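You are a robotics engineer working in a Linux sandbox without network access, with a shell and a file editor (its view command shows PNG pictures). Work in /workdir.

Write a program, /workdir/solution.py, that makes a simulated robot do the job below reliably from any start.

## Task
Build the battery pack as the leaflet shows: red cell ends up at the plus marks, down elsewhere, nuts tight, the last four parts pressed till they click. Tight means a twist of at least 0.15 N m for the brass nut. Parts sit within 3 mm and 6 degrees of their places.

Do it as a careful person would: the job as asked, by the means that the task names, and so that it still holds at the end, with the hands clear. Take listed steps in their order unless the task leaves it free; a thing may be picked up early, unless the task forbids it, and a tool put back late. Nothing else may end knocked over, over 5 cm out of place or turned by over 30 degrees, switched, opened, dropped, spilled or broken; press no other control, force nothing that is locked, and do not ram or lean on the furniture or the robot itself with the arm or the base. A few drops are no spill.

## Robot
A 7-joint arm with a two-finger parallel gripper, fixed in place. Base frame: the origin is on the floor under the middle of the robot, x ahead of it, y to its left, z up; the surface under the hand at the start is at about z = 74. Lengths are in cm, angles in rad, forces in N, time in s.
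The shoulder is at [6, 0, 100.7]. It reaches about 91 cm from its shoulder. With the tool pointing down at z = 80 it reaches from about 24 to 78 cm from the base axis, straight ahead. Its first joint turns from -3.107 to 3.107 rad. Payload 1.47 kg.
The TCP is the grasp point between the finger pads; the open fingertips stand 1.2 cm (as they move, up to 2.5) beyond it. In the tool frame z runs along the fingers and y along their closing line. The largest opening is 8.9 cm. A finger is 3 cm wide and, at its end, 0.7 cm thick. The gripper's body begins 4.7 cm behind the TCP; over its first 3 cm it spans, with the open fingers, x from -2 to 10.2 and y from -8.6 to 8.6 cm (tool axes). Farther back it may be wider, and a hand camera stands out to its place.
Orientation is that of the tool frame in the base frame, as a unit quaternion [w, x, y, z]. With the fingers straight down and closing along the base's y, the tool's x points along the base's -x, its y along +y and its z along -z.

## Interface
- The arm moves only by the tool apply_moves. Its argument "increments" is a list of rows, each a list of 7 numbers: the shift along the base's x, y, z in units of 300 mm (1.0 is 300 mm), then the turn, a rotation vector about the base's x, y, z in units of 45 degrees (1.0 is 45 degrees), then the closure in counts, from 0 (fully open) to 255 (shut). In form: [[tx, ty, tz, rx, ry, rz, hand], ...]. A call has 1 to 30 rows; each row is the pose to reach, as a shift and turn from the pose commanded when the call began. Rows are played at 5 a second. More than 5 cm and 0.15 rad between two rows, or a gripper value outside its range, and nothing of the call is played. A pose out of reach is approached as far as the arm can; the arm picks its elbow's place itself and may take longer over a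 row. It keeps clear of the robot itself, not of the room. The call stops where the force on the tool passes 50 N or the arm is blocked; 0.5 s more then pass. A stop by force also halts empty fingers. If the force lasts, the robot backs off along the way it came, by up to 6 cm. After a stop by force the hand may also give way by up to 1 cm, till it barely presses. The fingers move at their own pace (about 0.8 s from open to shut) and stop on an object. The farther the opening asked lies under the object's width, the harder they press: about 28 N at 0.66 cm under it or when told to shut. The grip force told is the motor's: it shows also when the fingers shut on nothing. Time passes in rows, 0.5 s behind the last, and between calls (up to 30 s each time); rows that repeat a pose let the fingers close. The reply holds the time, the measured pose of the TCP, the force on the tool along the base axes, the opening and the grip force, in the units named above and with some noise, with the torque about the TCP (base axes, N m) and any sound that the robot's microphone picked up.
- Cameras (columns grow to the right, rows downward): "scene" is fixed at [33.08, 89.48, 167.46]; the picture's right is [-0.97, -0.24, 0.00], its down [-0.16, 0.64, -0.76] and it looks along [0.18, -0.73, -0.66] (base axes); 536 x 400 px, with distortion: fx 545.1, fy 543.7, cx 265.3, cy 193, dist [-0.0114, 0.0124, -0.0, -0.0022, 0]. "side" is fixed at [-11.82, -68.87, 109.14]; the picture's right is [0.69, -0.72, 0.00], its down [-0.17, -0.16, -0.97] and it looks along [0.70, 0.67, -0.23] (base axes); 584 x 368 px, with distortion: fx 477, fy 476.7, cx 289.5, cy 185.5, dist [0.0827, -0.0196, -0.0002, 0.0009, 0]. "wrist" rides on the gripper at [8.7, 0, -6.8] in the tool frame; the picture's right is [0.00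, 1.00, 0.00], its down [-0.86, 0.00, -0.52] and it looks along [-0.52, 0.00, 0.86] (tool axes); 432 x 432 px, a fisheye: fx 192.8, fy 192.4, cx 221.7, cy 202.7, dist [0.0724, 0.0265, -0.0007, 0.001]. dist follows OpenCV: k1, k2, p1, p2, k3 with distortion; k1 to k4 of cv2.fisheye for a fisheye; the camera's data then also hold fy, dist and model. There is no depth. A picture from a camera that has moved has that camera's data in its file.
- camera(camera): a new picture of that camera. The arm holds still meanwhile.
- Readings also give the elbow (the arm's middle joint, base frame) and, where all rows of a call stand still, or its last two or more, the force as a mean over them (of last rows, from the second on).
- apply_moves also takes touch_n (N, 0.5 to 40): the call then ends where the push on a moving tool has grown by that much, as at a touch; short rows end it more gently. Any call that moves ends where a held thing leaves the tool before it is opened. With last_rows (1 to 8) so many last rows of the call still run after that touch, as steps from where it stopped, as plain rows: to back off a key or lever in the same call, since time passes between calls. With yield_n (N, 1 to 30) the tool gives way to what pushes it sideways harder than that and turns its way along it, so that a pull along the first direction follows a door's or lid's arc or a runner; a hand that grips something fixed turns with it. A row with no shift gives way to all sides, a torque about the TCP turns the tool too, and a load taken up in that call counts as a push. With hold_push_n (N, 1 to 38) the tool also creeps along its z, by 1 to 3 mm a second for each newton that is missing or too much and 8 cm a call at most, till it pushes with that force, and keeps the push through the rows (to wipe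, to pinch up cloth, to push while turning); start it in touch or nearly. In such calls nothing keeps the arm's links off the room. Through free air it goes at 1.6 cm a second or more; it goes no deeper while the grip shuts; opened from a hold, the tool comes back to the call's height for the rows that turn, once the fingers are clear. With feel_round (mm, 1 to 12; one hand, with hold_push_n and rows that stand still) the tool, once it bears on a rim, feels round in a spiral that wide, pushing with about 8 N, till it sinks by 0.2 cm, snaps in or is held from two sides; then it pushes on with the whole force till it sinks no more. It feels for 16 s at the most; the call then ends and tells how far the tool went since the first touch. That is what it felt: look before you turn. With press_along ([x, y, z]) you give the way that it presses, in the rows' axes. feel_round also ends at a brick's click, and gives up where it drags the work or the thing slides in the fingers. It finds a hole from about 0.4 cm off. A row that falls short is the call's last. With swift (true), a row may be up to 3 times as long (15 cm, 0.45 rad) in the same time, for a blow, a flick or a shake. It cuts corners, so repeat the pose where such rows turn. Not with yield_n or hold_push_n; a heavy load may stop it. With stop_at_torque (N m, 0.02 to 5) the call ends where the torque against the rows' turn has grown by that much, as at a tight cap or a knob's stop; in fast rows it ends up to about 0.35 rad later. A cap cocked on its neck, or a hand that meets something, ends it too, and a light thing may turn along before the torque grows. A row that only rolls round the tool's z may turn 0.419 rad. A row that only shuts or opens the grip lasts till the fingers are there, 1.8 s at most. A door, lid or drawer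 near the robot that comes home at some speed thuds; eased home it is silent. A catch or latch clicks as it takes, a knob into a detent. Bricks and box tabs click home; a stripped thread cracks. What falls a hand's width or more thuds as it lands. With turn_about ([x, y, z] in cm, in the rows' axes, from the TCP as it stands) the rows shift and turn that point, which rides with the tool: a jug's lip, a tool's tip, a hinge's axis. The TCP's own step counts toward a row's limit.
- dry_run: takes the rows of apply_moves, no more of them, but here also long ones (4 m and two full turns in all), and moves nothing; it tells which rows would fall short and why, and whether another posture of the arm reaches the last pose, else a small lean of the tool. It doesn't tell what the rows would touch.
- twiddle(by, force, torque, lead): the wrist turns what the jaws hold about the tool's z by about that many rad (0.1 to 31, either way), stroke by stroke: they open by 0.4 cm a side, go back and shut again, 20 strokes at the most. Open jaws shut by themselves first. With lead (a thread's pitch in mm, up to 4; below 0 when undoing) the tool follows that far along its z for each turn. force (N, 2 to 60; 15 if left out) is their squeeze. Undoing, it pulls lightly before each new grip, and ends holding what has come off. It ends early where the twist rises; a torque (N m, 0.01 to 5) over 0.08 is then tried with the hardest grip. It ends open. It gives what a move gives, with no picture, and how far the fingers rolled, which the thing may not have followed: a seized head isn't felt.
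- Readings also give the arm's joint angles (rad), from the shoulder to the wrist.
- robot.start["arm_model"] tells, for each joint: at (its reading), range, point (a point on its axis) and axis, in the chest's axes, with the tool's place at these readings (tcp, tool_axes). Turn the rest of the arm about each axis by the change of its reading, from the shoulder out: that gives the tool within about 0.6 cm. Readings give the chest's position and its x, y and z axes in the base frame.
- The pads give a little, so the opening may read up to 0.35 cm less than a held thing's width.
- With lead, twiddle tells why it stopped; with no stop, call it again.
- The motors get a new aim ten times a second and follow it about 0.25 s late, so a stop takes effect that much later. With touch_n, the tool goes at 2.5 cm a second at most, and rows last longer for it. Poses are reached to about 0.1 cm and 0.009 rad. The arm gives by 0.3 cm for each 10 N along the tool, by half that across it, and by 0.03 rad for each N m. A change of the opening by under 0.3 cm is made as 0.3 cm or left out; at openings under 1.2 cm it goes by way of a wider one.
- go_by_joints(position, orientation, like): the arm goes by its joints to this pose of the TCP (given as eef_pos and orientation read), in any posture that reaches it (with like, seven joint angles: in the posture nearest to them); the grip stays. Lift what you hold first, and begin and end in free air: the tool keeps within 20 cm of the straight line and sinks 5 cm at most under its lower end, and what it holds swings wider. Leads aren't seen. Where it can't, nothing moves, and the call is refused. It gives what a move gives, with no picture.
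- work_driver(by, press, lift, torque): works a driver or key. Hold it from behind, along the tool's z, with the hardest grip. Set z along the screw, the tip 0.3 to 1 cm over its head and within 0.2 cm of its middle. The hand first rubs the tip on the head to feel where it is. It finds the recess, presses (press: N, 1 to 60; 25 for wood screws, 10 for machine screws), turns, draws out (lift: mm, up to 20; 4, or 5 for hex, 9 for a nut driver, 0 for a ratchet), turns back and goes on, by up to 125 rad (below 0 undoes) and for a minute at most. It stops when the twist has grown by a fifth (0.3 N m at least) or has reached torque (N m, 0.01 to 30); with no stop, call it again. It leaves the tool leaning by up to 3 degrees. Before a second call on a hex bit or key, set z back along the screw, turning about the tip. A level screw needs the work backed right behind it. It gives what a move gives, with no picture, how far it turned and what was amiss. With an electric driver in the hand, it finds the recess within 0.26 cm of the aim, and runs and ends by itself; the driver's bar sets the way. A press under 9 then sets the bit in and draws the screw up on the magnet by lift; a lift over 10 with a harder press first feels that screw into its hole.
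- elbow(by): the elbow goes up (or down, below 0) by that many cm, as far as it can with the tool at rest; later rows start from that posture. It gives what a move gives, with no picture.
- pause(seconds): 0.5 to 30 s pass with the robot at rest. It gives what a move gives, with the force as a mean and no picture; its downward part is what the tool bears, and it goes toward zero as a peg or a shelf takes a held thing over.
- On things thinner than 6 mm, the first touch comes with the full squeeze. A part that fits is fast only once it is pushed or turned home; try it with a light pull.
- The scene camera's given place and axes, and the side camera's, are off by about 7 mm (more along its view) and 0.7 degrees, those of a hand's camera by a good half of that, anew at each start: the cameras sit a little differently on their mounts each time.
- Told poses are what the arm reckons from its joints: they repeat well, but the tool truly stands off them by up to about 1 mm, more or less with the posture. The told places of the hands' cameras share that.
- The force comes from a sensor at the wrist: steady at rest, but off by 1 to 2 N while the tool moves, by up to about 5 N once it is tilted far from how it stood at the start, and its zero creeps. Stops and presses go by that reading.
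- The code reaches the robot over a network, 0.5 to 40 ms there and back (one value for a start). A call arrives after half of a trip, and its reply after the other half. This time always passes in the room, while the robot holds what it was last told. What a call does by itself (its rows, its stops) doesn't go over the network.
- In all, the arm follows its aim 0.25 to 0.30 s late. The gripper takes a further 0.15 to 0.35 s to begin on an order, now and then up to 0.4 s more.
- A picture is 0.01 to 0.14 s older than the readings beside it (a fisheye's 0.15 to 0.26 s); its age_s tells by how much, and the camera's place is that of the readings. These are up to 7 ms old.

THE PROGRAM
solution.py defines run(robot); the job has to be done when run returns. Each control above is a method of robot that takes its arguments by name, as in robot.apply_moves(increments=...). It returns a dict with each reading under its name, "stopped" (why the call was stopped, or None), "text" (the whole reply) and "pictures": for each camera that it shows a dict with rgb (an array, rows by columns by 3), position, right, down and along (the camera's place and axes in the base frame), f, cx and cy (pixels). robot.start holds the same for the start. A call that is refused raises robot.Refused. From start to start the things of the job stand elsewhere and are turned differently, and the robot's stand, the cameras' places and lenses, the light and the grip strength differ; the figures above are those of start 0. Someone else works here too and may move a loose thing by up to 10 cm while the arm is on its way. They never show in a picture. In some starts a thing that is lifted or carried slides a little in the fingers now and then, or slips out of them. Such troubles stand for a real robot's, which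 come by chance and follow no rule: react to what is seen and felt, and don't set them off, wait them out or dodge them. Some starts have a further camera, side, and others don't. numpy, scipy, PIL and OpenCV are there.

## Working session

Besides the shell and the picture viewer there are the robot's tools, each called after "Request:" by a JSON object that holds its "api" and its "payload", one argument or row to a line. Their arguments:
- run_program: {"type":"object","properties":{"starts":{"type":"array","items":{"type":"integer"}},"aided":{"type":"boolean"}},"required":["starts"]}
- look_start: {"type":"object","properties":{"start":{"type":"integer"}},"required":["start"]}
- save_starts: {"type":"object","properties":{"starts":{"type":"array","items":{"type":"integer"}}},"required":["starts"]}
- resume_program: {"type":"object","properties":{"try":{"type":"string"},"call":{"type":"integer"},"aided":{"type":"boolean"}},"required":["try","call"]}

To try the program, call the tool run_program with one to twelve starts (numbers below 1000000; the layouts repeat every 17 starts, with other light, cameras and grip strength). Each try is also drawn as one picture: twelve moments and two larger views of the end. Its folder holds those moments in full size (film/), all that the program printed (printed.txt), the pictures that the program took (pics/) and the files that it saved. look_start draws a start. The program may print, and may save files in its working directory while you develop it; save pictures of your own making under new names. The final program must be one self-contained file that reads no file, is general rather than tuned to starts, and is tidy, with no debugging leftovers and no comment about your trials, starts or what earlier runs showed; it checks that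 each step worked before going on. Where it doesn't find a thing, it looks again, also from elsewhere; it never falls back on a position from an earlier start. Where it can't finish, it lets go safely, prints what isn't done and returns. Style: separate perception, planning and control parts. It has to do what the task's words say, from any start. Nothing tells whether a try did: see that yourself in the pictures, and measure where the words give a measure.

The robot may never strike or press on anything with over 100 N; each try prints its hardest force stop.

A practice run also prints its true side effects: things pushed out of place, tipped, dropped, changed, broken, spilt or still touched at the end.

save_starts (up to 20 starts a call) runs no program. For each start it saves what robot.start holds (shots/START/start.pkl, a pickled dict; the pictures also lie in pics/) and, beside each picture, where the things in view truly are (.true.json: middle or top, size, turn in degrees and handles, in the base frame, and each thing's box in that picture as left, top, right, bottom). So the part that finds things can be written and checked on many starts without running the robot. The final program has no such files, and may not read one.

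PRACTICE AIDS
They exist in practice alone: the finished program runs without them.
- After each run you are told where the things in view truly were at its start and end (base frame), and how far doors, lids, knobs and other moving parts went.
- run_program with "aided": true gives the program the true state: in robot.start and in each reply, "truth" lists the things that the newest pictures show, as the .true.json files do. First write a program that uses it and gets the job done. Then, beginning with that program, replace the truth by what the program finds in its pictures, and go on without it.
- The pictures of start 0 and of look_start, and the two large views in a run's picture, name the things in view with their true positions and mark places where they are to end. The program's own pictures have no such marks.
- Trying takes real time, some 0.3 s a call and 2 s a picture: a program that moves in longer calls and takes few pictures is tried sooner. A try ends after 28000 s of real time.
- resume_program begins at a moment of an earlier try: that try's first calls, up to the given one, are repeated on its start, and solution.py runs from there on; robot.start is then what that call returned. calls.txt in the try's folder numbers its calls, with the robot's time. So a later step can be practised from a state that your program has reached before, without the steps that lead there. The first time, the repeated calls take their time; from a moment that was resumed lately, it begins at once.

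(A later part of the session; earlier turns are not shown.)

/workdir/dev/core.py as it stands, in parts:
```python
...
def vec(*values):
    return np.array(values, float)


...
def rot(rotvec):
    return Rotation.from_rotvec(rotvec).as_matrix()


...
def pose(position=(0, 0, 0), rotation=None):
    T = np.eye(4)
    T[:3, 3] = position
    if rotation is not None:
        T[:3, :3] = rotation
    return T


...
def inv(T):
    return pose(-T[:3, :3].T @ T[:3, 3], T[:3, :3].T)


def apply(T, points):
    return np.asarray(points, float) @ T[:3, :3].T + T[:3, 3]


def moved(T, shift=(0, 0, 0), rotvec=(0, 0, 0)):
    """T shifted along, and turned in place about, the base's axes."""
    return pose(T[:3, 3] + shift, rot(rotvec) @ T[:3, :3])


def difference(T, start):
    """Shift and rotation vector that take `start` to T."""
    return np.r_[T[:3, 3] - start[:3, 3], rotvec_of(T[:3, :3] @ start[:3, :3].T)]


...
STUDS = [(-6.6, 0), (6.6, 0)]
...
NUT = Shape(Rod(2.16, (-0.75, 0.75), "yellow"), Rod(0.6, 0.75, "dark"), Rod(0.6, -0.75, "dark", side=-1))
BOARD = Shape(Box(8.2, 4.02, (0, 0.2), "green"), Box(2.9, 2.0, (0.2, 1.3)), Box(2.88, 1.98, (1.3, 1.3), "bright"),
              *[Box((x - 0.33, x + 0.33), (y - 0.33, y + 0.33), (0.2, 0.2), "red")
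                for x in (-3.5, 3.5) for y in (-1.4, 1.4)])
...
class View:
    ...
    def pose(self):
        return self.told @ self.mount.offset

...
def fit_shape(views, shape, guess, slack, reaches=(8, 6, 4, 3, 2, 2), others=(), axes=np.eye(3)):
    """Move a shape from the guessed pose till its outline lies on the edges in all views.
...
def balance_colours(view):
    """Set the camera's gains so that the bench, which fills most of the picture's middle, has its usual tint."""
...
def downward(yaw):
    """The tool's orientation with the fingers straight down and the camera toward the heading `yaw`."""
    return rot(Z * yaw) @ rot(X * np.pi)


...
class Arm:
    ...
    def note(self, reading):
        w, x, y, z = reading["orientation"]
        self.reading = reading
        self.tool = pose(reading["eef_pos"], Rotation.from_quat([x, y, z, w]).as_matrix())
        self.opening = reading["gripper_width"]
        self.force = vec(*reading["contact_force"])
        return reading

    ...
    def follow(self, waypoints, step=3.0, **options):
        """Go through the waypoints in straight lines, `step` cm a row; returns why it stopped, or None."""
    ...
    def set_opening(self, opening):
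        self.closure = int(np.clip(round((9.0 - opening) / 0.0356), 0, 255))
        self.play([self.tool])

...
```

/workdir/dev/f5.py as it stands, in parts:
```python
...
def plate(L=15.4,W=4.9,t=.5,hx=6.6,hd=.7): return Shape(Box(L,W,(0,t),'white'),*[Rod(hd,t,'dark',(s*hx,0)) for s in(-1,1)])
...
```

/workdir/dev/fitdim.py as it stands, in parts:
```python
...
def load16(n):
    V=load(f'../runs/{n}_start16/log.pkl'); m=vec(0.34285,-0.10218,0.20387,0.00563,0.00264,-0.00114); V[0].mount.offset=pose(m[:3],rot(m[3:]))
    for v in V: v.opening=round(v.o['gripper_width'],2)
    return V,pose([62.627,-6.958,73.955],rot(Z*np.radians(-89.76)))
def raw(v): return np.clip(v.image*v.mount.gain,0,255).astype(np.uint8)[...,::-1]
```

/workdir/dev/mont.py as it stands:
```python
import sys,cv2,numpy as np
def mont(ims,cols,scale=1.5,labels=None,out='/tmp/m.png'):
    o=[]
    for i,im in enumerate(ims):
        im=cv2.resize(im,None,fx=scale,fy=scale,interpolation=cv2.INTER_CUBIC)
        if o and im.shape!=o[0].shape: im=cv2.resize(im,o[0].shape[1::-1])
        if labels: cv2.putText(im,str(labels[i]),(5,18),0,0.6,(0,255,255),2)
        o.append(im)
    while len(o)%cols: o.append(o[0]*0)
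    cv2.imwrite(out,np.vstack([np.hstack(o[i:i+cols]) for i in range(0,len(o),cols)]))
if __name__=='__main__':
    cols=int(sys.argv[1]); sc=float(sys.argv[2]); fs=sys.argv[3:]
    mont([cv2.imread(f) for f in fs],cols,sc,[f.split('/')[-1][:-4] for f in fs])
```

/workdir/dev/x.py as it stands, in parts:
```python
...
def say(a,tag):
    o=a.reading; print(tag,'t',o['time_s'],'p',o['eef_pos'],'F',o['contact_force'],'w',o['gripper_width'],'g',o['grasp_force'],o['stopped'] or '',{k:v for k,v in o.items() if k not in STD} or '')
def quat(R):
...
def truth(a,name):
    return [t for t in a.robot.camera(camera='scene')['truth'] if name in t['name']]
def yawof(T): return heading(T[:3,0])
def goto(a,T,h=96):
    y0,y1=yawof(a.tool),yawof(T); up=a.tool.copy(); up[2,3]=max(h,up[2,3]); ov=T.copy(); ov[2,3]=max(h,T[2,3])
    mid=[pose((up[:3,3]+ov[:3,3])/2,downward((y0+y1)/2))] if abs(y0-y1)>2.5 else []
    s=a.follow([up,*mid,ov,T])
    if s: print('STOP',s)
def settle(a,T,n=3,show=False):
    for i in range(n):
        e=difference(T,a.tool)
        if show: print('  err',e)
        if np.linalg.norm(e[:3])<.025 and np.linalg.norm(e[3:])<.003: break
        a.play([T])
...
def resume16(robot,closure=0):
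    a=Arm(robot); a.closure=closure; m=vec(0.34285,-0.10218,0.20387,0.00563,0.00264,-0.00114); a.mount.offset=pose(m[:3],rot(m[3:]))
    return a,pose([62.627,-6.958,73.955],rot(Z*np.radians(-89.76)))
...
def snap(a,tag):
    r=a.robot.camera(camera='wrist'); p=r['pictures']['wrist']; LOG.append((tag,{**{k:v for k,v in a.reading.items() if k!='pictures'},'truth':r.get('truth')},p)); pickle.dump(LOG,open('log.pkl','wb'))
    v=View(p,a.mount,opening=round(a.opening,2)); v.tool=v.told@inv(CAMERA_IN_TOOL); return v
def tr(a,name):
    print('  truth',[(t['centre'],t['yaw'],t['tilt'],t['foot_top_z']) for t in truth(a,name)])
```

View /tmp/m.png

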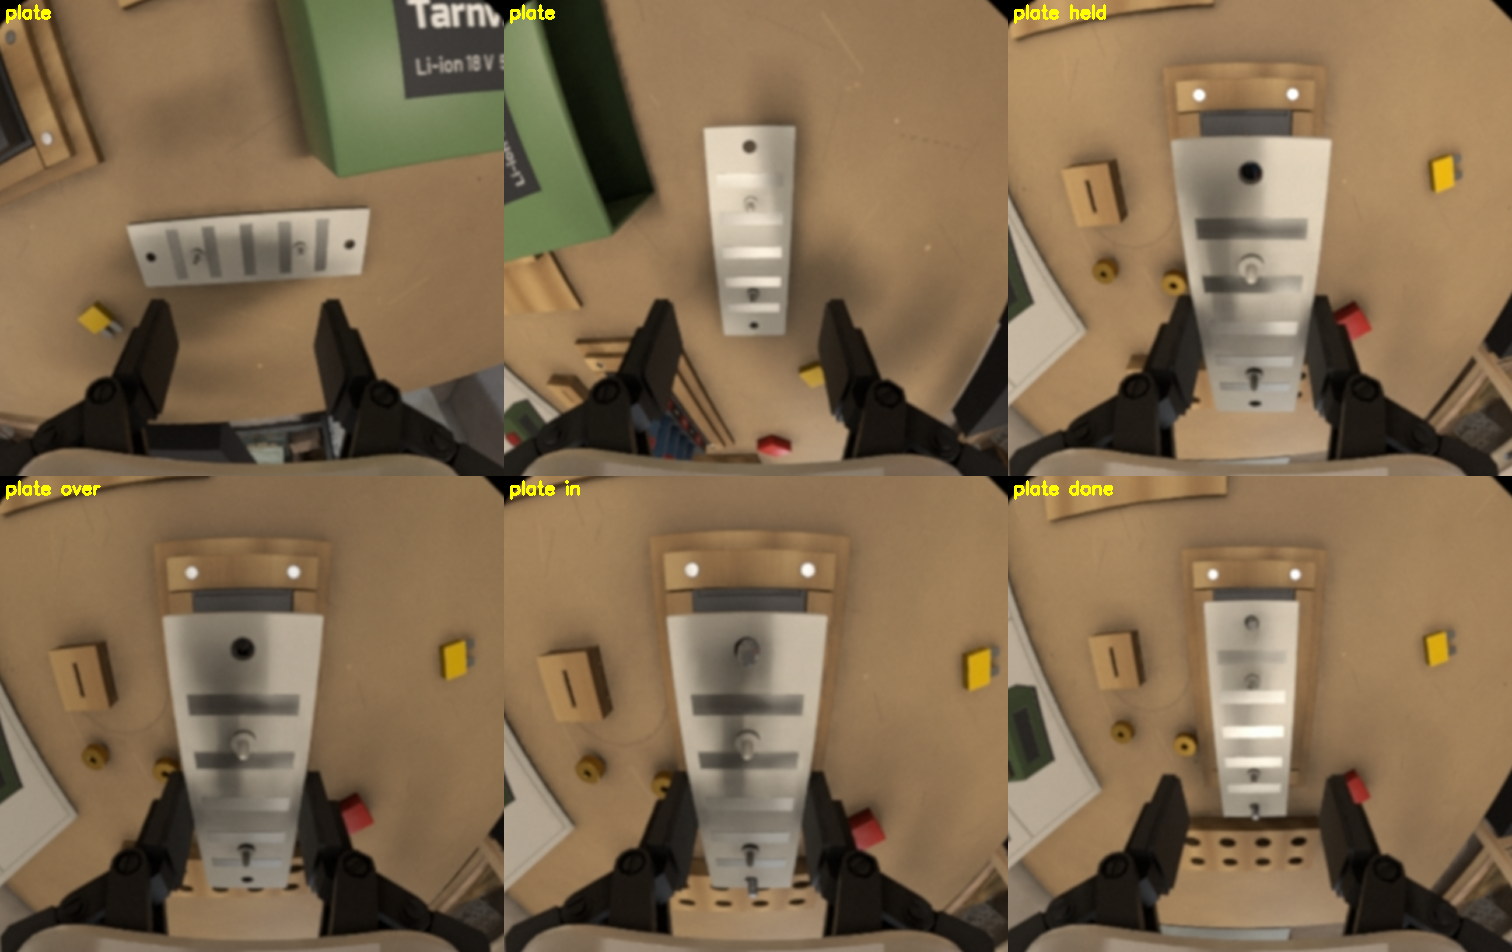

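```bash
cd /workdir && sed -i "s/o\['stopped'\] or '',{k:v for k,v in o.items() if k not in STD}/(o['stopped'] or '')[:70],{k:v for k,v in o.items() if k not in STD and not k.startswith('stopped in')}/" dev/x.py && cat > dev/e7.py <<'E'
def run(robot):
    a,H=resume16(robot,79)
    for k,t in enumerate(truth(a,'nut')[:1]):
        P=pose((*t['centre'][:2],74.71)); a.set_opening(3.6); V=[]
        for yaw in (0,1.3,2.6):
            goto(a,pose(P[:3,3]+Z*9,downward(yaw)),90 if not yaw else 0); V.append(snap(a,'nut'))
        balance_colours(V[0]); f=fit_shape(V,NUT,P,[.5,.5,.05,0,0,0]); P=f.pose; print(P[:3,3],f.score,t['centre'])
        G=pose(P[:3,3]+Z*(-.75+.45+2.5),downward(2.6)); a.follow([moved(G,Z*1.5)]); a.follow([G],.3,touch_n=4); say(a,'down')
        a.set_opening(0); say(a,'grip'); inh=inv(a.tool)@P
        T=pose(apply(H,(*STUDS[k],9.5+.75))-downward(0)@inh[:3,3],downward(0)); goto(a,moved(T,Z*2),90); v=snap(a,'nut held')
        f=fit_shape([v],NUT,v.tool@inh,[.3,.05,.1,0,.02,0],axes=v.tool[:3,:3]); i2=inv(v.tool)@f.pose; print(inh[:3,3],i2[:3,3],f.score); tr(a,'nut'); print((a.tool@inh)[:3,3])
        T=pose(apply(H,(*STUDS[k],9.5+.75))-downward(0)@i2[:3,3],downward(0))
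        settle(a,moved(T,Z*.4),2); snap(a,'nut over'); a.follow([moved(T,-Z*1.0)],.05,touch_n=3); say(a,'in'); print(apply(inv(H),(a.tool@i2)[:3,3])); snap(a,'nut in'); tr(a,'nut')
        for i in range(3):
            a.note(robot.twiddle(by=6.28,force=15,torque=.25,lead=1.0)); print(a.reading['text']); tr(a,'nut'); snap(a,'tw')
E
cat dev/core.py dev/x.py dev/e7.py > solution.py
```

```text
(no output)
```

Request:
{"api": "resume_program", "payload": {
  "try": "007_start16",
  "call": 226,
  "aided": true
}}

```text
start 16: the program ran to its end; ended at 303 s after 29 calls; force stops 0; side effects: none; picture: runs/008_start16/film.png
truly, at the start (base frame, cm): battery cell middle [36.2, 3.8, 77.2], turned 73.0 degrees; battery cell middle [61.7, 12.3, 77.8], turned 90.0 degrees; battery cell middle [65.6, 8.7, 77.2], turned 124.0 degrees; battery cell middle [61.7, 16.7, 77.8], turned 90.0 degrees; battery cell middle [70.5, 16.7, 77.8], turned 90.0 degrees; battery cell middle [71.9, 6.3, 77.2], turned -144.0 degrees; battery cell middle [74.9, 16.7, 77.8], turned 90.0 degrees; battery cell middle [45.9, 12.5, 77.2], turned -115.0 degrees; battery cell middle [70.5, 12.3, 77.8], turned 90.0 degrees; battery cell middle [63.6, 28.0, 77.2], turned -95.0 degrees; contact plate middle [49.3, -25.6, 74.8], turned -99.0 degrees; brass nut middle [69.4, -1.3, 74.7], turned 151.0 degrees; brass nut middle [75.8, -2.7, 74.7], turned -84.0 degrees; circuit board middle [68.7, -36.3, 75.8], turned 73.0 degrees; pack case middle [59.7, -38.5, 77.0], turned 91.0 degrees; blade fuse middle [45.2, -11.5, 74.4], turned 113.0 degrees
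truly, at the end (base frame, cm): battery cell middle [63.9, -2.3, 78.5], turned 108.0 degrees; battery cell middle [63.9, -4.7, 78.5], turned 95.0 degrees; battery cell middle [63.9, -7.0, 78.5], turned 124.0 degrees; battery cell middle [63.9, -9.4, 78.5], turned 91.0 degrees; battery cell middle [63.9, -11.7, 78.5], turned 90.0 degrees; battery cell middle [61.3, -2.3, 78.5], turned -117.0 degrees; battery cell middle [61.3, -4.7, 78.5], turned 90.0 degrees; battery cell middle [61.3, -7.0, 78.5], turned -117.0 degrees; battery cell middle [61.3, -9.4, 78.5], turned 91.0 degrees; battery cell middle [61.3, -11.7, 78.5], turned -112.0 degrees; contact plate middle [62.7, -7.0, 82.6], turned -90.0 degrees; brass nut middle [69.4, -1.3, 74.7], turned 151.0 degrees; brass nut middle [75.8, -2.7, 74.7], turned -84.0 degrees; circuit board middle [68.7, -36.3, 75.8], turned 73.0 degrees; pack case middle [59.7, -38.5, 77.0], turned 91.0 degrees; blade fuse middle [45.2, -11.5, 74.4], turned 113.0 degrees
[69.398 -1.332 74.706] 0.7807198123692376 [69.4, -1.3, 74.7]
down t 281.8 p [69.45, -1.34, 78.16] F [-0.5, -0.6, 0.5] w 3.65 g 0.2 stopped in row 3: the force on the tool changed by as much as was aske 
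grip t 283.4 p [69.42, -1.37, 78.17] F [-0.4, -0.2, -0.6] w 0.0 g 21.6  {'mean force': [-0.39, -0.29, -0.23]}
[0.037 0.014 3.464] [0.037 0.014 3.464] 0.0
  truth [([69.4, -1.3, 74.7], 151.0, 0, [74.0, 75.5]), ([75.8, -2.7, 74.7], -84.0, 0, [74.0, 75.5])]
[62.564 -0.304 86.146]
in t 297.1 p [62.6, -0.3, 86.69] F [-0.4, -0.1, -0.3] w 0.0 g 20.8  
[-6.644  0.031  9.271]
  truth [([69.4, -1.3, 74.7], 151.0, 0, [74.0, 75.5]), ([75.8, -2.7, 74.7], -84.0, 0, [74.0, 75.5])]
time_s: 299.2
eef_pos: [62.62, -0.31, 86.58]
orientation: [0.0, 1.0, -0.001, -0.001]
contact_force: [-0.6, 0.2, -0.4]
mean force: [-0.6, 0.18, -0.38]
ft_torque: [-0.04, -0.11, -0.01]
gripper_width: 0.0
grasp_force: 20.7
joint angles: [0.005, 0.424, -0.012, 1.778, 0.005, 0.941, -0.007]
elbow: [22.81, 0.01, 125.31]
chest position: [-0.0, 0.01, 100.7]
chest axes: [[1.0, 0.0, 0.0], [0.0, 1.0, 0.0], [0.0, 0.0, 1.0]]
fingers rolled: 0.0
strokes: 0
stopped: the jaws are shut, and hold nothing
  truth [([69.4, -1.3, 74.7], 151.0, 0, [74.0, 75.5]), ([75.8, -2.7, 74.7], -84.0, 0, [74.0, 75.5])]
time_s: 301.3
eef_pos: [62.62, -0.31, 86.58]
orientation: [0.0, 1.0, -0.001, -0.001]
contact_force: [-0.6, 0.1, -0.4]
mean force: [-0.64, 0.17, -0.39]
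ft_torque: [-0.02, -0.12, -0.01]
gripper_width: 0.0
grasp_force: 20.5
joint angles: [0.005, 0.424, -0.012, 1.778, 0.005, 0.941, -0.007]
elbow: [22.81, 0.01, 125.31]
chest position: [-0.0, 0.01, 100.7]
chest axes: [[1.0, 0.0, 0.0], [0.0, 1.0, 0.0], [0.0, 0.0, 1.0]]
fingers rolled: 0.0
strokes: 0
stopped: the jaws are shut, and hold nothing
  truth [([69.4, -1.3, 74.7], 151.0, 0, [74.0, 75.5]), ([75.8, -2.7, 74.7], -84.0, 0, [74.0, 75.5])]
time_s: 303.4
eef_pos: [62.62, -0.31, 86.58]
orientation: [0.0, 1.0, -0.001, -0.001]
contact_force: [-0.7, 0.1, -0.4]
mean force: [-0.64, 0.14, -0.41]
ft_torque: [-0.01, -0.12, -0.01]
gripper_width: 0.0
grasp_force: 21.8
joint angles: [0.005, 0.424, -0.012, 1.778, 0.005, 0.941, -0.007]
elbow: [22.81, 0.01, 125.31]
chest position: [-0.0, 0.01, 100.7]
chest axes: [[1.0, 0.0, 0.0], [0.0, 1.0, 0.0], [0.0, 0.0, 1.0]]
fingers rolled: 0.0
strokes: 0
stopped: the jaws are shut, and hold nothing
  truth [([69.4, -1.3, 74.7], 151.0, 0, [74.0, 75.5]), ([75.8, -2.7, 74.7], -84.0, 0, [74.0, 75.5])]
```

```bash
cd /workdir && cat > dev/e7.py <<'E'
def run(robot):
    a,H=resume16(robot,79)
    for k,t in enumerate(truth(a,'nut')[:1]):
        P=pose((*t['centre'][:2],74.71)); a.set_opening(3.6); V=[]
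        G=pose(P[:3,3]+Z*(-.75+.45+2.5)+X*.7,downward(0)); goto(a,moved(G,Z*2),90); a.follow([G],.3,touch_n=4); say(a,'down')
        a.set_opening(0); say(a,'grip'); inh=inv(a.tool)@P
        T=pose(apply(H,(*STUDS[k],9.5+.75))-downward(0)@inh[:3,3],downward(0)); goto(a,moved(T,Z*2),90); v=snap(a,'nut held'); balance_colours(v)
        f=fit_shape([v],NUT,v.tool@inh,[.3,.05,.1,0,.02,0],axes=v.tool[:3,:3]); i2=inv(v.tool)@f.pose; print(inh[:3,3],i2[:3,3],f.score); tr(a,'nut'); print((a.tool@inh)[:3,3])
        T=pose(apply(H,(*STUDS[k],9.5+.75))-downward(0)@i2[:3,3],downward(0))
        settle(a,moved(T,Z*.4),2); snap(a,'nut over'); a.follow([moved(T,-Z*1.0)],.05,touch_n=3); say(a,'in'); print(apply(inv(H),(a.tool@i2)[:3,3])); snap(a,'nut in'); tr(a,'nut')
        a.set_opening(3.0); tr(a,'nut'); snap(a,'free'); a.follow([moved(a.tool,a.tool[:3,0]*i2[0,3])],.3)
        for i in range(3):
            a.note(robot.twiddle(by=6.28,force=15,torque=.25,lead=1.0)); say(a,'tw'); print(a.reading['stopped']); tr(a,'nut'); snap(a,'tw')
E
cat dev/core.py dev/x.py dev/e7.py > solution.py
```

```text
(no output)
```

Request:
{"api": "resume_program", "payload": {
  "try": "007_start16",
  "call": 226,
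  "aided": true
}}

```text
start 16: the program ran to its end; ended at 366 s after 27 calls; force stops 0; side effects: none; picture: runs/009_start16/film.png
truly, at the start (base frame, cm): battery cell middle [36.2, 3.8, 77.2], turned 73.0 degrees; battery cell middle [61.7, 12.3, 77.8], turned 90.0 degrees; battery cell middle [65.6, 8.7, 77.2], turned 124.0 degrees; battery cell middle [61.7, 16.7, 77.8], turned 90.0 degrees; battery cell middle [70.5, 16.7, 77.8], turned 90.0 degrees; battery cell middle [71.9, 6.3, 77.2], turned -144.0 degrees; battery cell middle [74.9, 16.7, 77.8], turned 90.0 degrees; battery cell middle [45.9, 12.5, 77.2], turned -115.0 degrees; battery cell middle [70.5, 12.3, 77.8], turned 90.0 degrees; battery cell middle [63.6, 28.0, 77.2], turned -95.0 degrees; contact plate middle [49.3, -25.6, 74.8], turned -99.0 degrees; brass nut middle [69.4, -1.3, 74.7], turned 151.0 degrees; brass nut middle [75.8, -2.7, 74.7], turned -84.0 degrees; circuit board middle [68.7, -36.3, 75.8], turned 73.0 degrees; pack case middle [59.7, -38.5, 77.0], turned 91.0 degrees; blade fuse middle [45.2, -11.5, 74.4], turned 113.0 degrees
truly, at the end (base frame, cm): battery cell middle [63.9, -2.3, 78.5], turned 108.0 degrees; battery cell middle [61.3, -2.4, 78.5], turned -117.0 degrees; battery cell middle [61.3, -4.7, 78.5], turned 90.0 degrees; battery cell middle [61.3, -7.1, 78.5], turned -117.0 degrees; battery cell middle [61.3, -9.4, 78.5], turned 91.0 degrees; battery cell middle [61.3, -11.8, 78.5], turned -112.0 degrees; contact plate middle [62.7, -7.1, 82.6], turned -90.0 degrees; brass nut middle [62.6, -0.4, 83.4], turned 152.0 degrees; brass nut middle [75.8, -2.7, 74.7], turned -84.0 degrees; circuit board middle [68.7,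 -36.3, 75.8], turned 73.0 degrees; pack case middle [59.7, -38.5, 77.0], turned 91.0 degrees; blade fuse middle [45.2, -11.5, 74.4], turned 113.0 degrees; terminal guard middle [51.6, 5.1, 74.9], turned 125.0 degrees; cell holder middle [62.6, -7.0, 79.2], turned -90.0 degrees; drilled block middle [66.1, 14.5, 75.2], turned -90.0 degrees; slotted block middle [74.6, -10.0, 74.8], turned -90.0 degrees
down t 277.5 p [70.12, -1.3, 76.8] F [-0.5, 0.0, -0.6] w 3.6 g 0.0  
grip t 278.9 p [70.1, -1.29, 76.8] F [-0.5, 0.0, -0.5] w 2.15 g 27.7  {'mean force': [-0.41, -0.05, -0.44]}
[-0.717 -0.001  2.084] [-0.682 -0.004  2.089] 0.5220382132437128
  truth [([62.6, -0.4, 86.3], 151.0, 1, [85.5, 87.0]), ([75.8, -2.7, 74.7], -84.0, 0, [74.0, 75.5])]
[62.597 -0.407 86.251]
in t 288.9 p [63.32, -0.35, 85.8] F [-0.4, -0.3, 0.3] w 2.15 g 28.1 stopped in row 20: the force on the tool changed by as much as was ask 
[-6.614  0.03   9.759]
  truth [([62.6, -0.4, 83.7], 151.0, 0, [83.0, 84.5]), ([75.8, -2.7, 74.7], -84.0, 0, [74.0, 75.5])]
  truth [([62.6, -0.4, 83.7], 151.0, 0, [83.0, 84.5]), ([75.8, -2.7, 74.7], -84.0, 0, [74.0, 75.5])]
tw t 310.6 p [62.61, -0.39, 85.7] F [-0.6, -0.3, -0.1] w 3.28 g 0.2  {'mean force': [-0.58, -0.31, -0.19], 'fingers rolled': 6.283, 'strokes': 3}
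None
  truth [([62.6, -0.4, 83.6], 151.0, 0, [82.9, 84.4]), ([75.8, -2.7, 74.7], -84.0, 0, [74.0, 75.5])]
tw t 338.2 p [62.58, -0.43, 85.67] F [-0.4, -0.3, -1.0] w 3.28 g 0.1  {'mean force': [-0.37, -0.18, -0.9], 'fingers rolled': 6.283, 'strokes': 3}
None
  truth [([62.6, -0.4, 83.5], 152.0, 0, [82.8, 84.3]), ([75.8, -2.7, 74.7], -84.0, 0, [74.0, 75.5])]
tw t 366.3 p [62.62, -0.42, 85.58] F [-0.3, 0.0, -0.6] w 3.28 g 0.1  {'mean force': [-0.55, 0.0, -0.53], 'fingers rolled': 6.283, 'strokes': 3}
None
  truth [([62.6, -0.4, 83.4], 152.0, 0, [82.7, 84.2]), ([75.8, -2.7, 74.7], -84.0, 0, [74.0, 75.5])]
```

```bash
cd /workdir && tail -1 runs/009_start16/calls.txt; cat > dev/e8.py <<'E'
def run(robot):
    a,H=resume16(robot,160)
    a.note(robot.twiddle(by=31,force=15,torque=.25,lead=1.0)); say(a,'tw'); print(a.reading['stopped']); tr(a,'nut'); snap(a,'tw')
    a.note(robot.twiddle(by=3,force=15,torque=.25,lead=1.0)); say(a,'tw'); print(a.reading['stopped']); tr(a,'nut')
    for k,t in [(1,t) for t in truth(a,'nut') if t['centre'][2]<76]:
        P=pose((*t['centre'][:2],74.71)); a.set_opening(3.6); V=[]
        G=pose(P[:3,3]+Z*(-.75+.45+2.5),downward(0)); goto(a,moved(G,Z*2),88); a.follow([G],.3,touch_n=4); say(a,'down')
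        a.set_opening(0); say(a,'grip'); inh=inv(a.tool)@P
        T=pose(apply(H,(*STUDS[k],9.5+.75))-downward(0)@inh[:3,3],downward(0)); goto(a,moved(T,Z*1),87); v=snap(a,'nut held'); balance_colours(v)
        settle(a,moved(T,Z*.4),2); snap(a,'nut over'); a.follow([moved(T,-Z*1.0)],.05,touch_n=3); say(a,'in'); print(apply(inv(H),(a.tool@inh)[:3,3])); snap(a,'nut in'); tr(a,'nut')
        for i in range(3):
            a.note(robot.twiddle(by=31,force=15,torque=.25,lead=1.0)); say(a,'tw'); print(a.reading['stopped']); tr(a,'nut'); snap(a,'tw')
            if a.reading['stopped']: break
    a.closure=160; a.follow([moved(a.tool,Z*5)]); snap(a,'nuts done')
E
cat dev/core.py dev/x.py dev/e8.py > solution.py
```

```text
253 366.4 s camera
```

Request:
{"api": "resume_program", "payload": {
  "try": "009_start16",
  "call": 253,
  "aided": true
}}

```text
start 16: the program crashed; ended at 455 s after 10 calls; force stops 0; side effects: none; picture: runs/010_start16/film.png
truly, at the start (base frame, cm): battery cell middle [36.2, 3.8, 77.2], turned 73.0 degrees; battery cell middle [61.7, 12.3, 77.8], turned 90.0 degrees; battery cell middle [65.6, 8.7, 77.2], turned 124.0 degrees; battery cell middle [61.7, 16.7, 77.8], turned 90.0 degrees; battery cell middle [70.5, 16.7, 77.8], turned 90.0 degrees; battery cell middle [71.9, 6.3, 77.2], turned -144.0 degrees; battery cell middle [74.9, 16.7, 77.8], turned 90.0 degrees; battery cell middle [45.9, 12.5, 77.2], turned -115.0 degrees; battery cell middle [70.5, 12.3, 77.8], turned 90.0 degrees; battery cell middle [63.6, 28.0, 77.2], turned -95.0 degrees; contact plate middle [49.3, -25.6, 74.8], turned -99.0 degrees; brass nut middle [69.4, -1.3, 74.7], turned 151.0 degrees; brass nut middle [75.8, -2.7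, 74.7], turned -84.0 degrees; circuit board middle [68.7, -36.3, 75.8], turned 73.0 degrees; pack case middle [59.7, -38.5, 77.0], turned 91.0 degrees; blade fuse middle [45.2, -11.5, 74.4], turned 113.0 degrees
truly, at the end (base frame, cm): battery cell middle [63.9, -2.3, 78.5], turned 108.0 degrees; battery cell middle [61.3, -2.3, 78.5], turned -117.0 degrees; battery cell middle [61.3, -4.7, 78.5], turned 90.0 degrees; battery cell middle [61.3, -7.1, 78.5], turned -117.0 degrees; battery cell middle [61.3, -9.4, 78.5], turned 90.0 degrees; battery cell middle [61.3, -11.7, 78.5], turned -112.0 degrees; contact plate middle [62.7, -7.0, 82.7], turned -90.0 degrees; brass nut middle [62.6, -0.4, 83.1], turned 148.0 degrees; brass nut middle [75.8, -2.7, 74.7], turned -84.0 degrees; circuit board middle [68.7, -36.3, 75.8], turned 73.0 degrees; pack case middle [59.7, -38.5, 77.0], turned 91.0 degrees; blade fuse middle [45.2, -11.5, 74.4], turned 113.0 degrees; terminal guard middle [51.6, 5.1, 74.9], turned 125.0 degrees; cell holder middle [62.6, -7.0, 79.2], turned -90.0 degrees; slotted block middle [74.6, -10.0, 74.8], turned -90.0 degrees; drilled block middle [66.1, 14.5, 75.2], turned -90.0 degrees
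tw t 426.4 p [62.59, -0.39, 85.29] F [-0.4, 0.0, -0.6] w 3.28 g 0.1  {'mean force': [-0.29, 0.01, -0.59], 'fingers rolled': 15.882, 'strokes': 6}
None
  truth [([62.6, -0.4, 83.2], -40.0, 0, [82.4, 83.9]), ([75.8, -2.7, 74.7], -84.0, 0, [74.0, 75.5])]
tw t 449.0 p [62.61, -0.39, 85.24] F [-0.2, 0.5, -0.4] w 3.28 g 0.0  {'mean force': [-0.22, 0.54, -0.5], 'fingers rolled': 3.002, 'strokes': 3}
None
  truth [([62.6, -0.4, 83.1], 148.0, 0, [82.4, 83.9]), ([75.8, -2.7, 74.7], -84.0, 0, [74.0, 75.5])]
Traceback (most recent call last):
  File "solution.py", line 661, in run
    G=pose(P[:3,3]+Z*(-.75+.45+2.5),downward(0)); goto(a,moved(G,Z*2),88); a.follow([G],.3,touch_n=4); say(a,'down')
                                                                           ~~~~~~~~^^^^^^^^^^^^^^^^^^
  File "solution.py", line 601, in follow
    stopped = self.play(poses[first:first + 30], **options)
  File "solution.py", line 595, in play
    return self.note(self.robot.apply_moves(increments=[self.row(T) for T in poses], **options))["stopped"]
                     ~~~~~~~~~~~~~~~~~~~~~~^^^^^^^^^^^^^^^^^^^^^^^^^^^^^^^^^^^^^^^^^^^^^^^^^^^^
Refused: row 1 steps farther than a row can; nothing moved
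```

```bash
cd /workdir && tail -11 runs/010_start16/calls.txt; cat > dev/e8.py <<'E'
def unwind(a):
    j=a.reading['joint angles'][6]; print('J7',j,'yaw',yawof(a.tool))
    a.follow([moved(a.tool,rotvec=Z*j/2),moved(a.tool,rotvec=Z*j)]); print('J7',a.reading['joint angles'][6],'yaw',yawof(a.tool))
def run(robot):
    a,H=resume16(robot,160); print(a.reading['joint angles'])
    a.note(robot.twiddle(by=12,force=15,torque=.25,lead=1.0)); print(a.reading['text']); tr(a,'nut'); snap(a,'tw')
    a.note(robot.twiddle(by=1,force=15,torque=.25,lead=1.0)); say(a,'tw'); print(a.reading['stopped']); tr(a,'nut')
    a.follow([moved(a.tool,Z*3)]); unwind(a)
    for k,t in [(1,t) for t in truth(a,'nut') if t['centre'][2]<76]:
        P=pose((*t['centre'][:2],74.71)); a.set_opening(3.6); V=[]
        G=pose(P[:3,3]+Z*(-.75+.45+2.5),downward(0)); goto(a,moved(G,Z*2),88); a.follow([G],.3,touch_n=4); say(a,'down')
        a.set_opening(0); say(a,'grip'); inh=inv(a.tool)@P
        T=pose(apply(H,(*STUDS[k],9.5+.75))-downward(0)@inh[:3,3],downward(0)); goto(a,moved(T,Z*1),87); v=snap(a,'nut held'); balance_colours(v)
        settle(a,moved(T,Z*.4),2); snap(a,'nut over'); a.follow([moved(T,-Z*1.0)],.05,touch_n=3); say(a,'in'); print(apply(inv(H),(a.tool@inh)[:3,3])); snap(a,'nut in'); tr(a,'nut')
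        for i in range(4):
            a.note(robot.twiddle(by=31,force=15,torque=.25,lead=1.0)); say(a,'tw'); print(a.reading['stopped']); tr(a,'nut'); snap(a,'tw')
            if a.reading['stopped']: break
    a.closure=160; a.follow([moved(a.tool,Z*5)]); unwind(a); snap(a,'nuts done')
E
cat dev/core.py dev/x.py dev/e8.py > solution.py
```

```text
252 366.3 s camera
253 366.4 s camera
254 426.4 s twiddle
255 426.4 s camera
256 426.4 s camera
257 449.0 s twiddle
258 449.1 s camera
259 449.1 s camera
260 450.4 s apply_moves
261 452.9 s apply_moves
262 454.7 s apply_moves
```

Request:
{"api": "resume_program", "payload": {
  "try": "010_start16",
  "call": 258,
  "aided": true
}}

```text
start 16: the program ran to its end; ended at 544 s after 26 calls; force stops 0; side effects: pack nut on the floor; picture: runs/011_start16/film.png
truly, at the start (base frame, cm): battery cell middle [36.2, 3.8, 77.2], turned 73.0 degrees; battery cell middle [61.7, 12.3, 77.8], turned 90.0 degrees; battery cell middle [65.6, 8.7, 77.2], turned 124.0 degrees; battery cell middle [61.7, 16.7, 77.8], turned 90.0 degrees; battery cell middle [70.5, 16.7, 77.8], turned 90.0 degrees; battery cell middle [71.9, 6.3, 77.2], turned -144.0 degrees; battery cell middle [74.9, 16.7, 77.8], turned 90.0 degrees; battery cell middle [45.9, 12.5, 77.2], turned -115.0 degrees; battery cell middle [70.5, 12.3, 77.8], turned 90.0 degrees; battery cell middle [63.6, 28.0, 77.2], turned -95.0 degrees; contact plate middle [49.3, -25.6, 74.8], turned -99.0 degrees; brass nut middle [69.4, -1.3, 74.7], turned 151.0 degrees; brass nut middle [75.8, -2.7, 74.7], turned -84.0 degrees; circuit board middle [68.7, -36.3, 75.8], turned 73.0 degrees; pack case middle [59.7, -38.5, 77.0], turned 91.0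 degrees; blade fuse middle [45.2, -11.5, 74.4], turned 113.0 degrees
truly, at the end (base frame, cm): battery cell middle [63.8, -2.4, 78.6], turned 108.0 degrees; battery cell middle [63.9, -4.6, 78.5], turned 97.0 degrees; battery cell middle [63.9, -6.9, 78.5], turned 123.0 degrees; battery cell middle [63.9, -9.3, 78.5], turned 92.0 degrees; battery cell middle [63.9, -11.6, 78.5], turned 92.0 degrees; battery cell middle [61.3, -2.3, 78.5], turned -119.0 degrees; battery cell middle [61.3, -4.6, 78.5], turned 91.0 degrees; battery cell middle [61.3, -6.9, 78.5], turned -120.0 degrees; battery cell middle [61.3, -9.3, 78.5], turned 91.0 degrees; battery cell middle [61.3, -11.6, 78.5], turned -111.0 degrees; contact plate middle [61.3, -6.5, 83.9], turned -102.0 degrees; brass nut middle [62.6, -0.4, 83.0], turned 174.0 degrees; brass nut middle [-44.2, -102.2, 1.1], turned 134.0 degrees; circuit board middle [68.7, -36.3, 75.8], turned 73.0 degrees; pack case middle [59.7, -38.5, 77.0], turned 91.0 degrees; blade fuse middle [45.2, -11.5, 74.4], turned 113.0 degrees
[0.524, 0.522, -0.613, 1.785, 0.356, 0.946, 2.948]
time_s: 484.1
eef_pos: [62.63, -0.27, 85.26]
orientation: [-0.003, -0.404, 0.915, -0.002]
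contact_force: [-0.4, -0.2, -0.6]
mean force: [-0.35, -0.24, -0.6]
ft_torque: [0.03, -0.08, 0.01]
gripper_width: 3.28
grasp_force: 0.0
joint angles: [0.417, 0.494, -0.485, 1.782, 0.271, 0.935, 2.128]
elbow: [23.4, 5.0, 124.3]
chest position: [-0.0, 0.01, 100.7]
chest axes: [[1.0, 0.0, 0.0], [0.0, 1.0, 0.0], [0.0, 0.0, 1.0]]
fingers rolled: 5.812
strokes: 4
stopped: the twist at the wrist rose to the torque asked for
  truth [([62.6, -0.4, 83.0], 176.0, 0, [82.3, 83.8]), ([75.8, -2.7, 74.7], -84.0, 0, [74.0, 75.5])]
tw t 499.4 p [62.58, -0.32, 85.28] F [0.1, 0.1, -0.5] w 3.28 g 0.1 the twist at the wrist rose to the torque asked for {'mean force': [0.08, 0.62, -0.67], 'fingers rolled': 0.785, 'strokes': 2}
the twist at the wrist rose to the torque asked for
  truth [([62.6, -0.4, 83.0], 176.0, 0, [82.3, 83.8]), ([75.8, -2.7, 74.7], -84.0, 0, [74.0, 75.5])]
J7 2.241 yaw -2.4114155139601974
J7 0.12 yaw -0.17226625018517677
down t 510.1 p [75.77, -2.74, 76.88] F [-0.3, 0.2, -0.3] w 3.6 g 0.0  
grip t 511.2 p [75.77, -2.74, 76.9] F [-0.2, 0.2, 0.0] w 2.2 g 27.7  {'mean force': [-0.25, 0.22, -0.12]}
in t 519.6 p [62.66, -13.6, 86.29] F [0.9, -1.2, 1.7] w 2.15 g 28.4 stopped in row 18: the force on the tool changed by as much as was ask 
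[ 6.602  0.022 10.145]
  truth [([62.6, -0.4, 83.0], 173.0, 0, [82.3, 83.8]), ([62.7, -13.6, 84.3], -80.0, 18, [83.2, 85.4])]
tw t 542.0 p [61.12, -14.58, 87.18] F [-0.1, 0.8, 0.8] w 0.0 g 23.0 the grip shut on nothing {'mean force': [-0.18, 1.0, 1.02], 'heard': 'thud, thud', 'fingers rolled': 3.491, 'strokes': 2}
the grip shut on nothing
  truth [([62.6, -0.3, 83.0], 174.0, 0, [82.3, 83.8]), ([-44.2, -102.2, 1.1], 134.0, 90, [-0.3, 2.5])]
J7 0.035 yaw -0.3540148843053063
J7 0.003 yaw -0.3214421686870492
```

```bash
cd /workdir/dev && python - <<'E'
from fitdim import *
V,H=load16('011'); V0,_=load16('009')
print([(t['tilt'],t['foot_top_z']) for v in V for t in v.o['truth'] if 'plate' in t['name']])
V=V0[:4]+V[:4]
mont([raw(v)[130:330,120:320] for v in V],4,2,[v.tag for v in V])
E
```

```text
[(15, [81.2, 86.9]), (12, [81.2, 86.3]), (10, [81.3, 85.8]), (8, [81.4, 85.2]), (10, [81.3, 85.8]), (14, [81.1, 86.6])]
```

View /tmp/m.png

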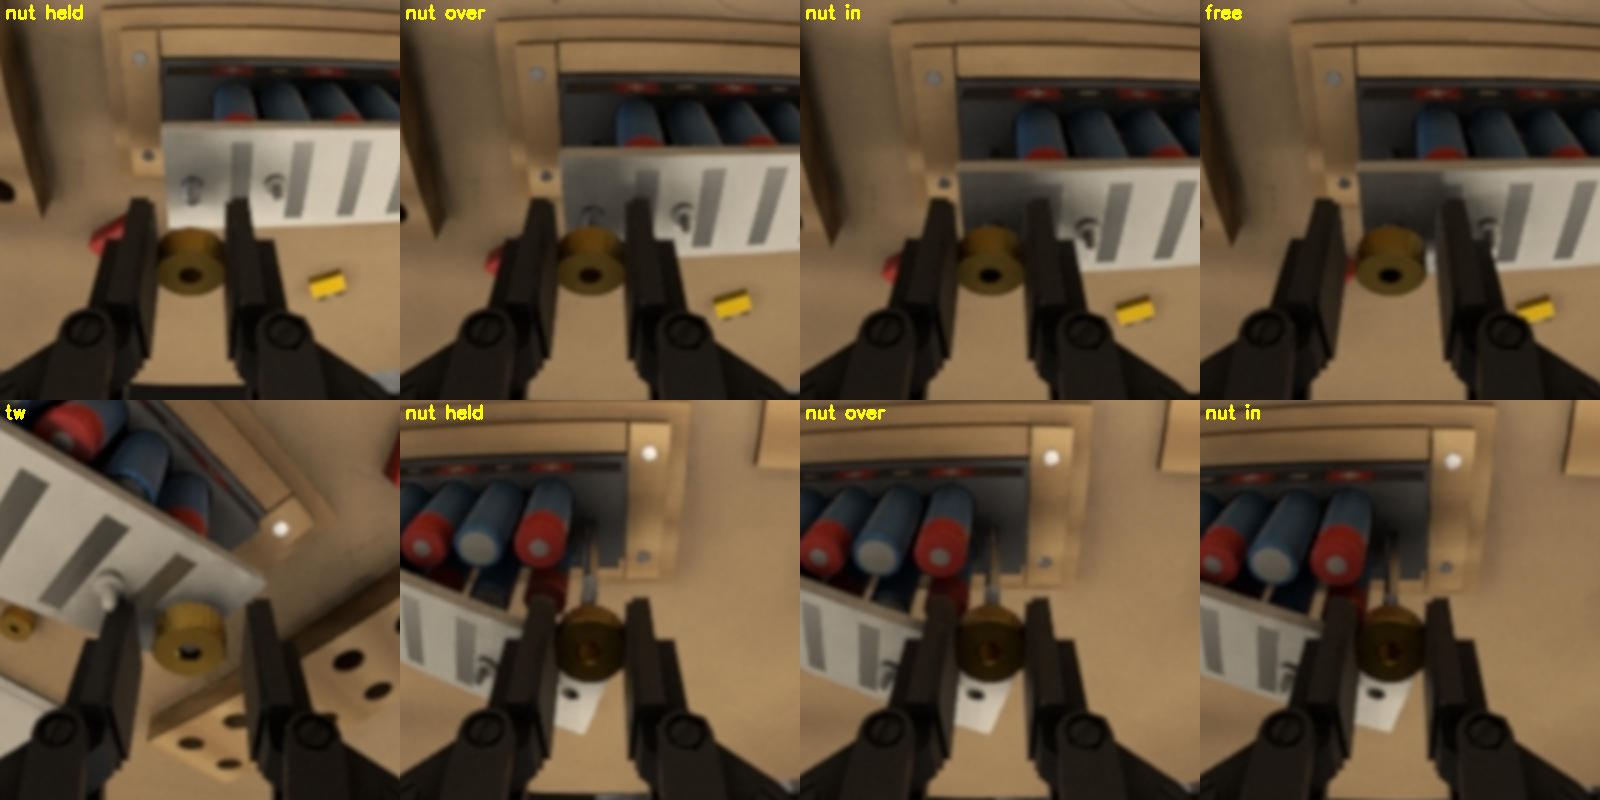

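```bash
cd /workdir
cat > dev/e8.py <<'E'
def unwind(a):
    j=a.reading['joint angles'][6]
    a.follow([moved(a.tool,rotvec=Z*j/2),moved(a.tool,rotvec=Z*j)])
def screw(a,total,torque):
    while total>.2:
        a.note(a.robot.twiddle(by=min(31,total),force=15,torque=torque,lead=1.0)); say(a,'tw'); tr(a,'nut'); tr(a,'plate'); total-=a.reading['fingers rolled']
        if a.reading['stopped']: break
    a.closure=160; p=a.tool[:3,3].copy(); a.follow([moved(a.tool,Z*3)]); unwind(a); return p
def run(robot):
    a,H=resume16(robot,160); t0=time.time()
    p1=screw(a,12.5,.05)
    for k,t in [(1,t) for t in truth(a,'nut') if t['centre'][2]<76]:
        P=pose((*t['centre'][:2],74.71)); a.set_opening(3.6); V=[]
        G=pose(P[:3,3]+Z*(-.75+.45+2.5),downward(0)); goto(a,moved(G,Z*2),88); a.follow([G],.3,touch_n=4); say(a,'down')
        a.set_opening(0); say(a,'grip'); inh=inv(a.tool)@P
        T=pose(apply(H,(*STUDS[k],9.5+.75))-downward(0)@inh[:3,3],downward(0)); goto(a,moved(T,Z*1),87); v=snap(a,'nut held'); balance_colours(v)
        settle(a,moved(T,Z*.4),2); a.follow([moved(T,-Z*1.0)],.05,touch_n=3); say(a,'in'); print(apply(inv(H),(a.tool@inh)[:3,3])); snap(a,'nut in'); tr(a,'nut')
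        p2=screw(a,50,.05)
    for p in (p1,p2,p1):
        a.follow([pose(p+Z*3,downward(0)),pose(p+Z*1.3,downward(0))]); snap(a,'again'); a.follow([pose(p,downward(0))],.3,touch_n=4); say(a,'down'); screw(a,12,.25)
    a.follow([moved(a.tool,Z*5)]); snap(a,'nuts done'); print(time.time()-t0)
E
cat dev/core.py dev/x.py dev/e8.py > solution.py
```

```text
(no output)
```

Request:
{"api": "resume_program", "payload": {
  "try": "009_start16",
  "call": 253,
  "aided": true
}}

```text
start 16: the program ran to its end; ended at 709 s after 54 calls; force stops 0; side effects: none; picture: runs/012_start16/film.png
truly, at the start (base frame, cm): battery cell middle [36.2, 3.8, 77.2], turned 73.0 degrees; battery cell middle [61.7, 12.3, 77.8], turned 90.0 degrees; battery cell middle [65.6, 8.7, 77.2], turned 124.0 degrees; battery cell middle [61.7, 16.7, 77.8], turned 90.0 degrees; battery cell middle [70.5, 16.7, 77.8], turned 90.0 degrees; battery cell middle [71.9, 6.3, 77.2], turned -144.0 degrees; battery cell middle [74.9, 16.7, 77.8], turned 90.0 degrees; battery cell middle [45.9, 12.5, 77.2], turned -115.0 degrees; battery cell middle [70.5, 12.3, 77.8], turned 90.0 degrees; battery cell middle [63.6, 28.0, 77.2], turned -95.0 degrees; contact plate middle [49.3, -25.6, 74.8], turned -99.0 degrees; brass nut middle [69.4, -1.3, 74.7], turned 151.0 degrees; brass nut middle [75.8, -2.7, 74.7], turned -84.0 degrees; circuit board middle [68.7, -36.3, 75.8], turned 73.0 degrees; pack case middle [59.7, -38.5, 77.0], turned 91.0 degrees; blade fuse middle [45.2, -11.5, 74.4], turned 113.0 degrees
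truly, at the end (base frame, cm): battery cell middle [63.9, -2.3, 78.5], turned 107.0 degrees; battery cell middle [63.9, -4.6, 78.5], turned 94.0 degrees; battery cell middle [63.9, -7.0, 78.5], turned 123.0 degrees; battery cell middle [63.9, -9.3, 78.5], turned 90.0 degrees; battery cell middle [63.9, -11.7, 78.5], turned 90.0 degrees; battery cell middle [61.3, -2.3, 78.5], turned -118.0 degrees; battery cell middle [61.3, -4.6, 78.5], turned 90.0 degrees; battery cell middle [61.3, -7.0, 78.5], turned -117.0 degrees; battery cell middle [61.3, -9.3, 78.5], turned 90.0 degrees; battery cell middle [61.3, -11.7, 78.5], turned -112.0 degrees; contact plate middle [62.7, -7.0, 82.6], turned -90.0 degrees; brass nut middle [62.6, -0.4, 83.1], turned 114.0 degrees; brass nut middle [62.6, -13.6, 83.1], turned -64.0 degrees; circuit board middle [68.7, -36.3, 75.8], turned 73.0 degrees; pack case middle [59.7, -38.5, 77.0], turned 91.0 degrees; blade fuse middle [45.2, -11.5, 74.4], turned 113.0 degrees
.52, -13.56, 85.84] F [-0.2, 0.3, -0.5] w 2.2 g 27.6 stopped in row 18: the force on the tool changed by as much as was ask 
[ 6.585 -0.082  9.755]
  truth [([62.6, -0.4, 83.2], 155.0, 0, [82.5, 84.0]), ([62.6, -13.6, 83.7], -84.0, 0, [83.0, 84.5])]
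tw t 522.3 p [62.64, -13.58, 85.58] F [-0.2, -0.1, -0.5] w 3.28 g 0.1  {'mean force': [-0.15, 0.08, -0.45], 'fingers rolled': 19.199, 'strokes': 7}
  truth [([62.6, -0.4, 83.2], 156.0, 0, [82.5, 84.0]), ([62.6, -13.6, 83.4], -102.0, 0, [82.7, 84.2])]
  truth [([62.7, -7.1, 82.6], -90.0, 0, [81.8, 83.5])]
tw t 592.2 p [62.61, -13.51, 85.4] F [-0.1, 0.5, -0.5] w 3.28 g 0.1  {'mean force': [-0.14, 0.49, -0.55], 'fingers rolled': 15.708, 'strokes': 6}
  truth [([62.6, -0.3, 83.2], 156.0, 0, [82.5, 84.0]), ([62.6, -13.5, 83.2], 81.0, 0, [82.4, 83.9])]
  truth [([62.7, -7.0, 82.6], -90.0, 0, [81.8, 83.5])]
tw t 618.9 p [62.57, -13.46, 85.32] F [0.1, 0.3, -0.8] w 3.28 g 0.1 the twist at the wrist rose to the torque asked for {'mean force': [0.15, 0.41, -0.8], 'fingers rolled': 2.182, 'strokes': 3}
  truth [([62.6, -0.3, 83.2], 155.0, 0, [82.5, 84.0]), ([62.6, -13.5, 83.1], -64.0, 0, [82.4, 83.9])]
  truth [([62.6, -7.0, 82.7], -90.0, 1, [81.8, 83.6])]
down t 626.1 p [62.63, -0.37, 85.39] F [-0.1, 0.5, -0.6] w 3.28 g 0.1  
tw t 669.4 p [62.63, -0.36, 85.21] F [-0.3, 0.4, -0.8] w 3.28 g 0.0 the twist at the wrist rose to the torque asked for {'mean force': [-0.21, 0.38, -0.77], 'fingers rolled': 6.51, 'strokes': 6}
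  truth [([62.6, -0.4, 83.1], 114.0, 0, [82.4, 83.9]), ([62.6, -13.6, 83.1], -63.0, 0, [82.4, 83.9])]
  truth [([62.7, -7.0, 82.6], -90.0, 0, [81.8, 83.5])]
down t 675.6 p [62.52, -13.43, 85.27] F [0.3, -0.1, -0.7] w 3.28 g 0.0  
tw t 687.5 p [62.55, -13.52, 85.29] F [0.2, 0.0, -0.7] w 3.28 g 0.1 the twist at the wrist rose to the torque asked for {'mean force': [0.14, -0.12, -0.6], 'fingers rolled': 0.017, 'strokes': 2}
  truth [([62.6, -0.3, 83.1], 114.0, 0, [82.4, 83.9]), ([62.6, -13.5, 83.1], -64.0, 0, [82.4, 83.9])]
  truth [([62.7, -7.0, 82.6], -90.0, 0, [81.8, 83.5])]
down t 694.1 p [62.63, -0.34, 85.29] F [-0.2, 0.4, -0.5] w 3.28 g 0.1  
tw t 706.0 p [62.64, -0.34, 85.27] F [0.0, 0.3, -0.2] w 3.28 g 0.1 the twist at the wrist rose to the torque asked for {'mean force': [-0.03, 0.27, -0.24], 'fingers rolled': 0.017, 'strokes': 2}
  truth [([62.6, -0.4, 83.1], 114.0, 0, [82.4, 83.9]), ([62.6, -13.6, 83.1], -64.0, 0, [82.4, 83.9])]
  truth [([62.7, -7.0, 82.6], -90.0, 0, [81.8, 83.5])]
493.7631165981293
```

```bash
cd /workdir && tail -1 runs/012_start16/calls.txt; cat >> dev/x.py <<'E'
def unwind(a):
    j=a.reading['joint angles'][6]
    a.follow([moved(a.tool,rotvec=Z*j/2),moved(a.tool,rotvec=Z*j)])
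def push(a,H,inh,forces=(3,10,20,30,38),way=-Z):
    for f in forces:
        a.follow([moved(a.tool,way*1.5)],.05,touch_n=f); say(a,'push %d'%f); print('   at',apply(inv(H),(a.tool@inh)[:3,3]),a.reading['ft_torque'])
        if 'heard' in a.reading: break
E
cat > dev/e9.py <<'E'
def run(robot):
    a,H=resume16(robot,160)
    t=truth(a,'board')[0]; P=pose(vec(*t['centre'])-Z*.65,rot(Z*np.radians(t['yaw']))); a.set_opening(3.4); V=[]
    for dy in (-2.4,-1.2,0):
        goto(a,pose(P[:3,3]+Z*10,downward(yawof(P)+dy)),88 if dy<-2 else 0); V.append(snap(a,'board'))
    balance_colours(V[0]); f=fit_shape(V,BOARD,P,[.5,.5,.5,.2,.2,.05],(12,10,8,6,4,3,2,2)); P=f.pose; print(P,f.score)
    G=P@pose(Z*(.2+.15+2.5),downward(0)); a.follow([G@pose(-Z*1.5)]); a.follow([G],.3,touch_n=4); say(a,'down')
    a.set_opening(0); say(a,'grip'); inh=inv(a.tool)@P
    B=H@pose(Z*9.5,rot(Z*np.pi)); T=B@inv(inh); goto(a,moved(T,Z*2),89); v=snap(a,'board held')
    f=fit_shape([v],BOARD,v.tool@inh,[.3,.1,.3,.01,.1,.02],axes=v.tool[:3,:3]); i2=inv(v.tool)@f.pose; print(difference(i2,inh),f.score); tr(a,'board'); print((a.tool@inh)[:3,3])
    T=B@inv(i2); settle(a,moved(T,Z*.4),2); snap(a,'board over'); push(a,H,i2); snap(a,'board in'); tr(a,'board')
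    push(a,H,i2,(5,)); tr(a,'board')
    a.follow([moved(a.tool,Z*max(0,a.force[2]-1)*.03)]); say(a,'unload')
    a.set_opening(3.2); say(a,'open'); a.follow([moved(a.tool,Z*6)]); snap(a,'board done'); tr(a,'board')
E
cat dev/core.py dev/x.py dev/e9.py > solution.py
```

```text
307 708.8 s camera
```

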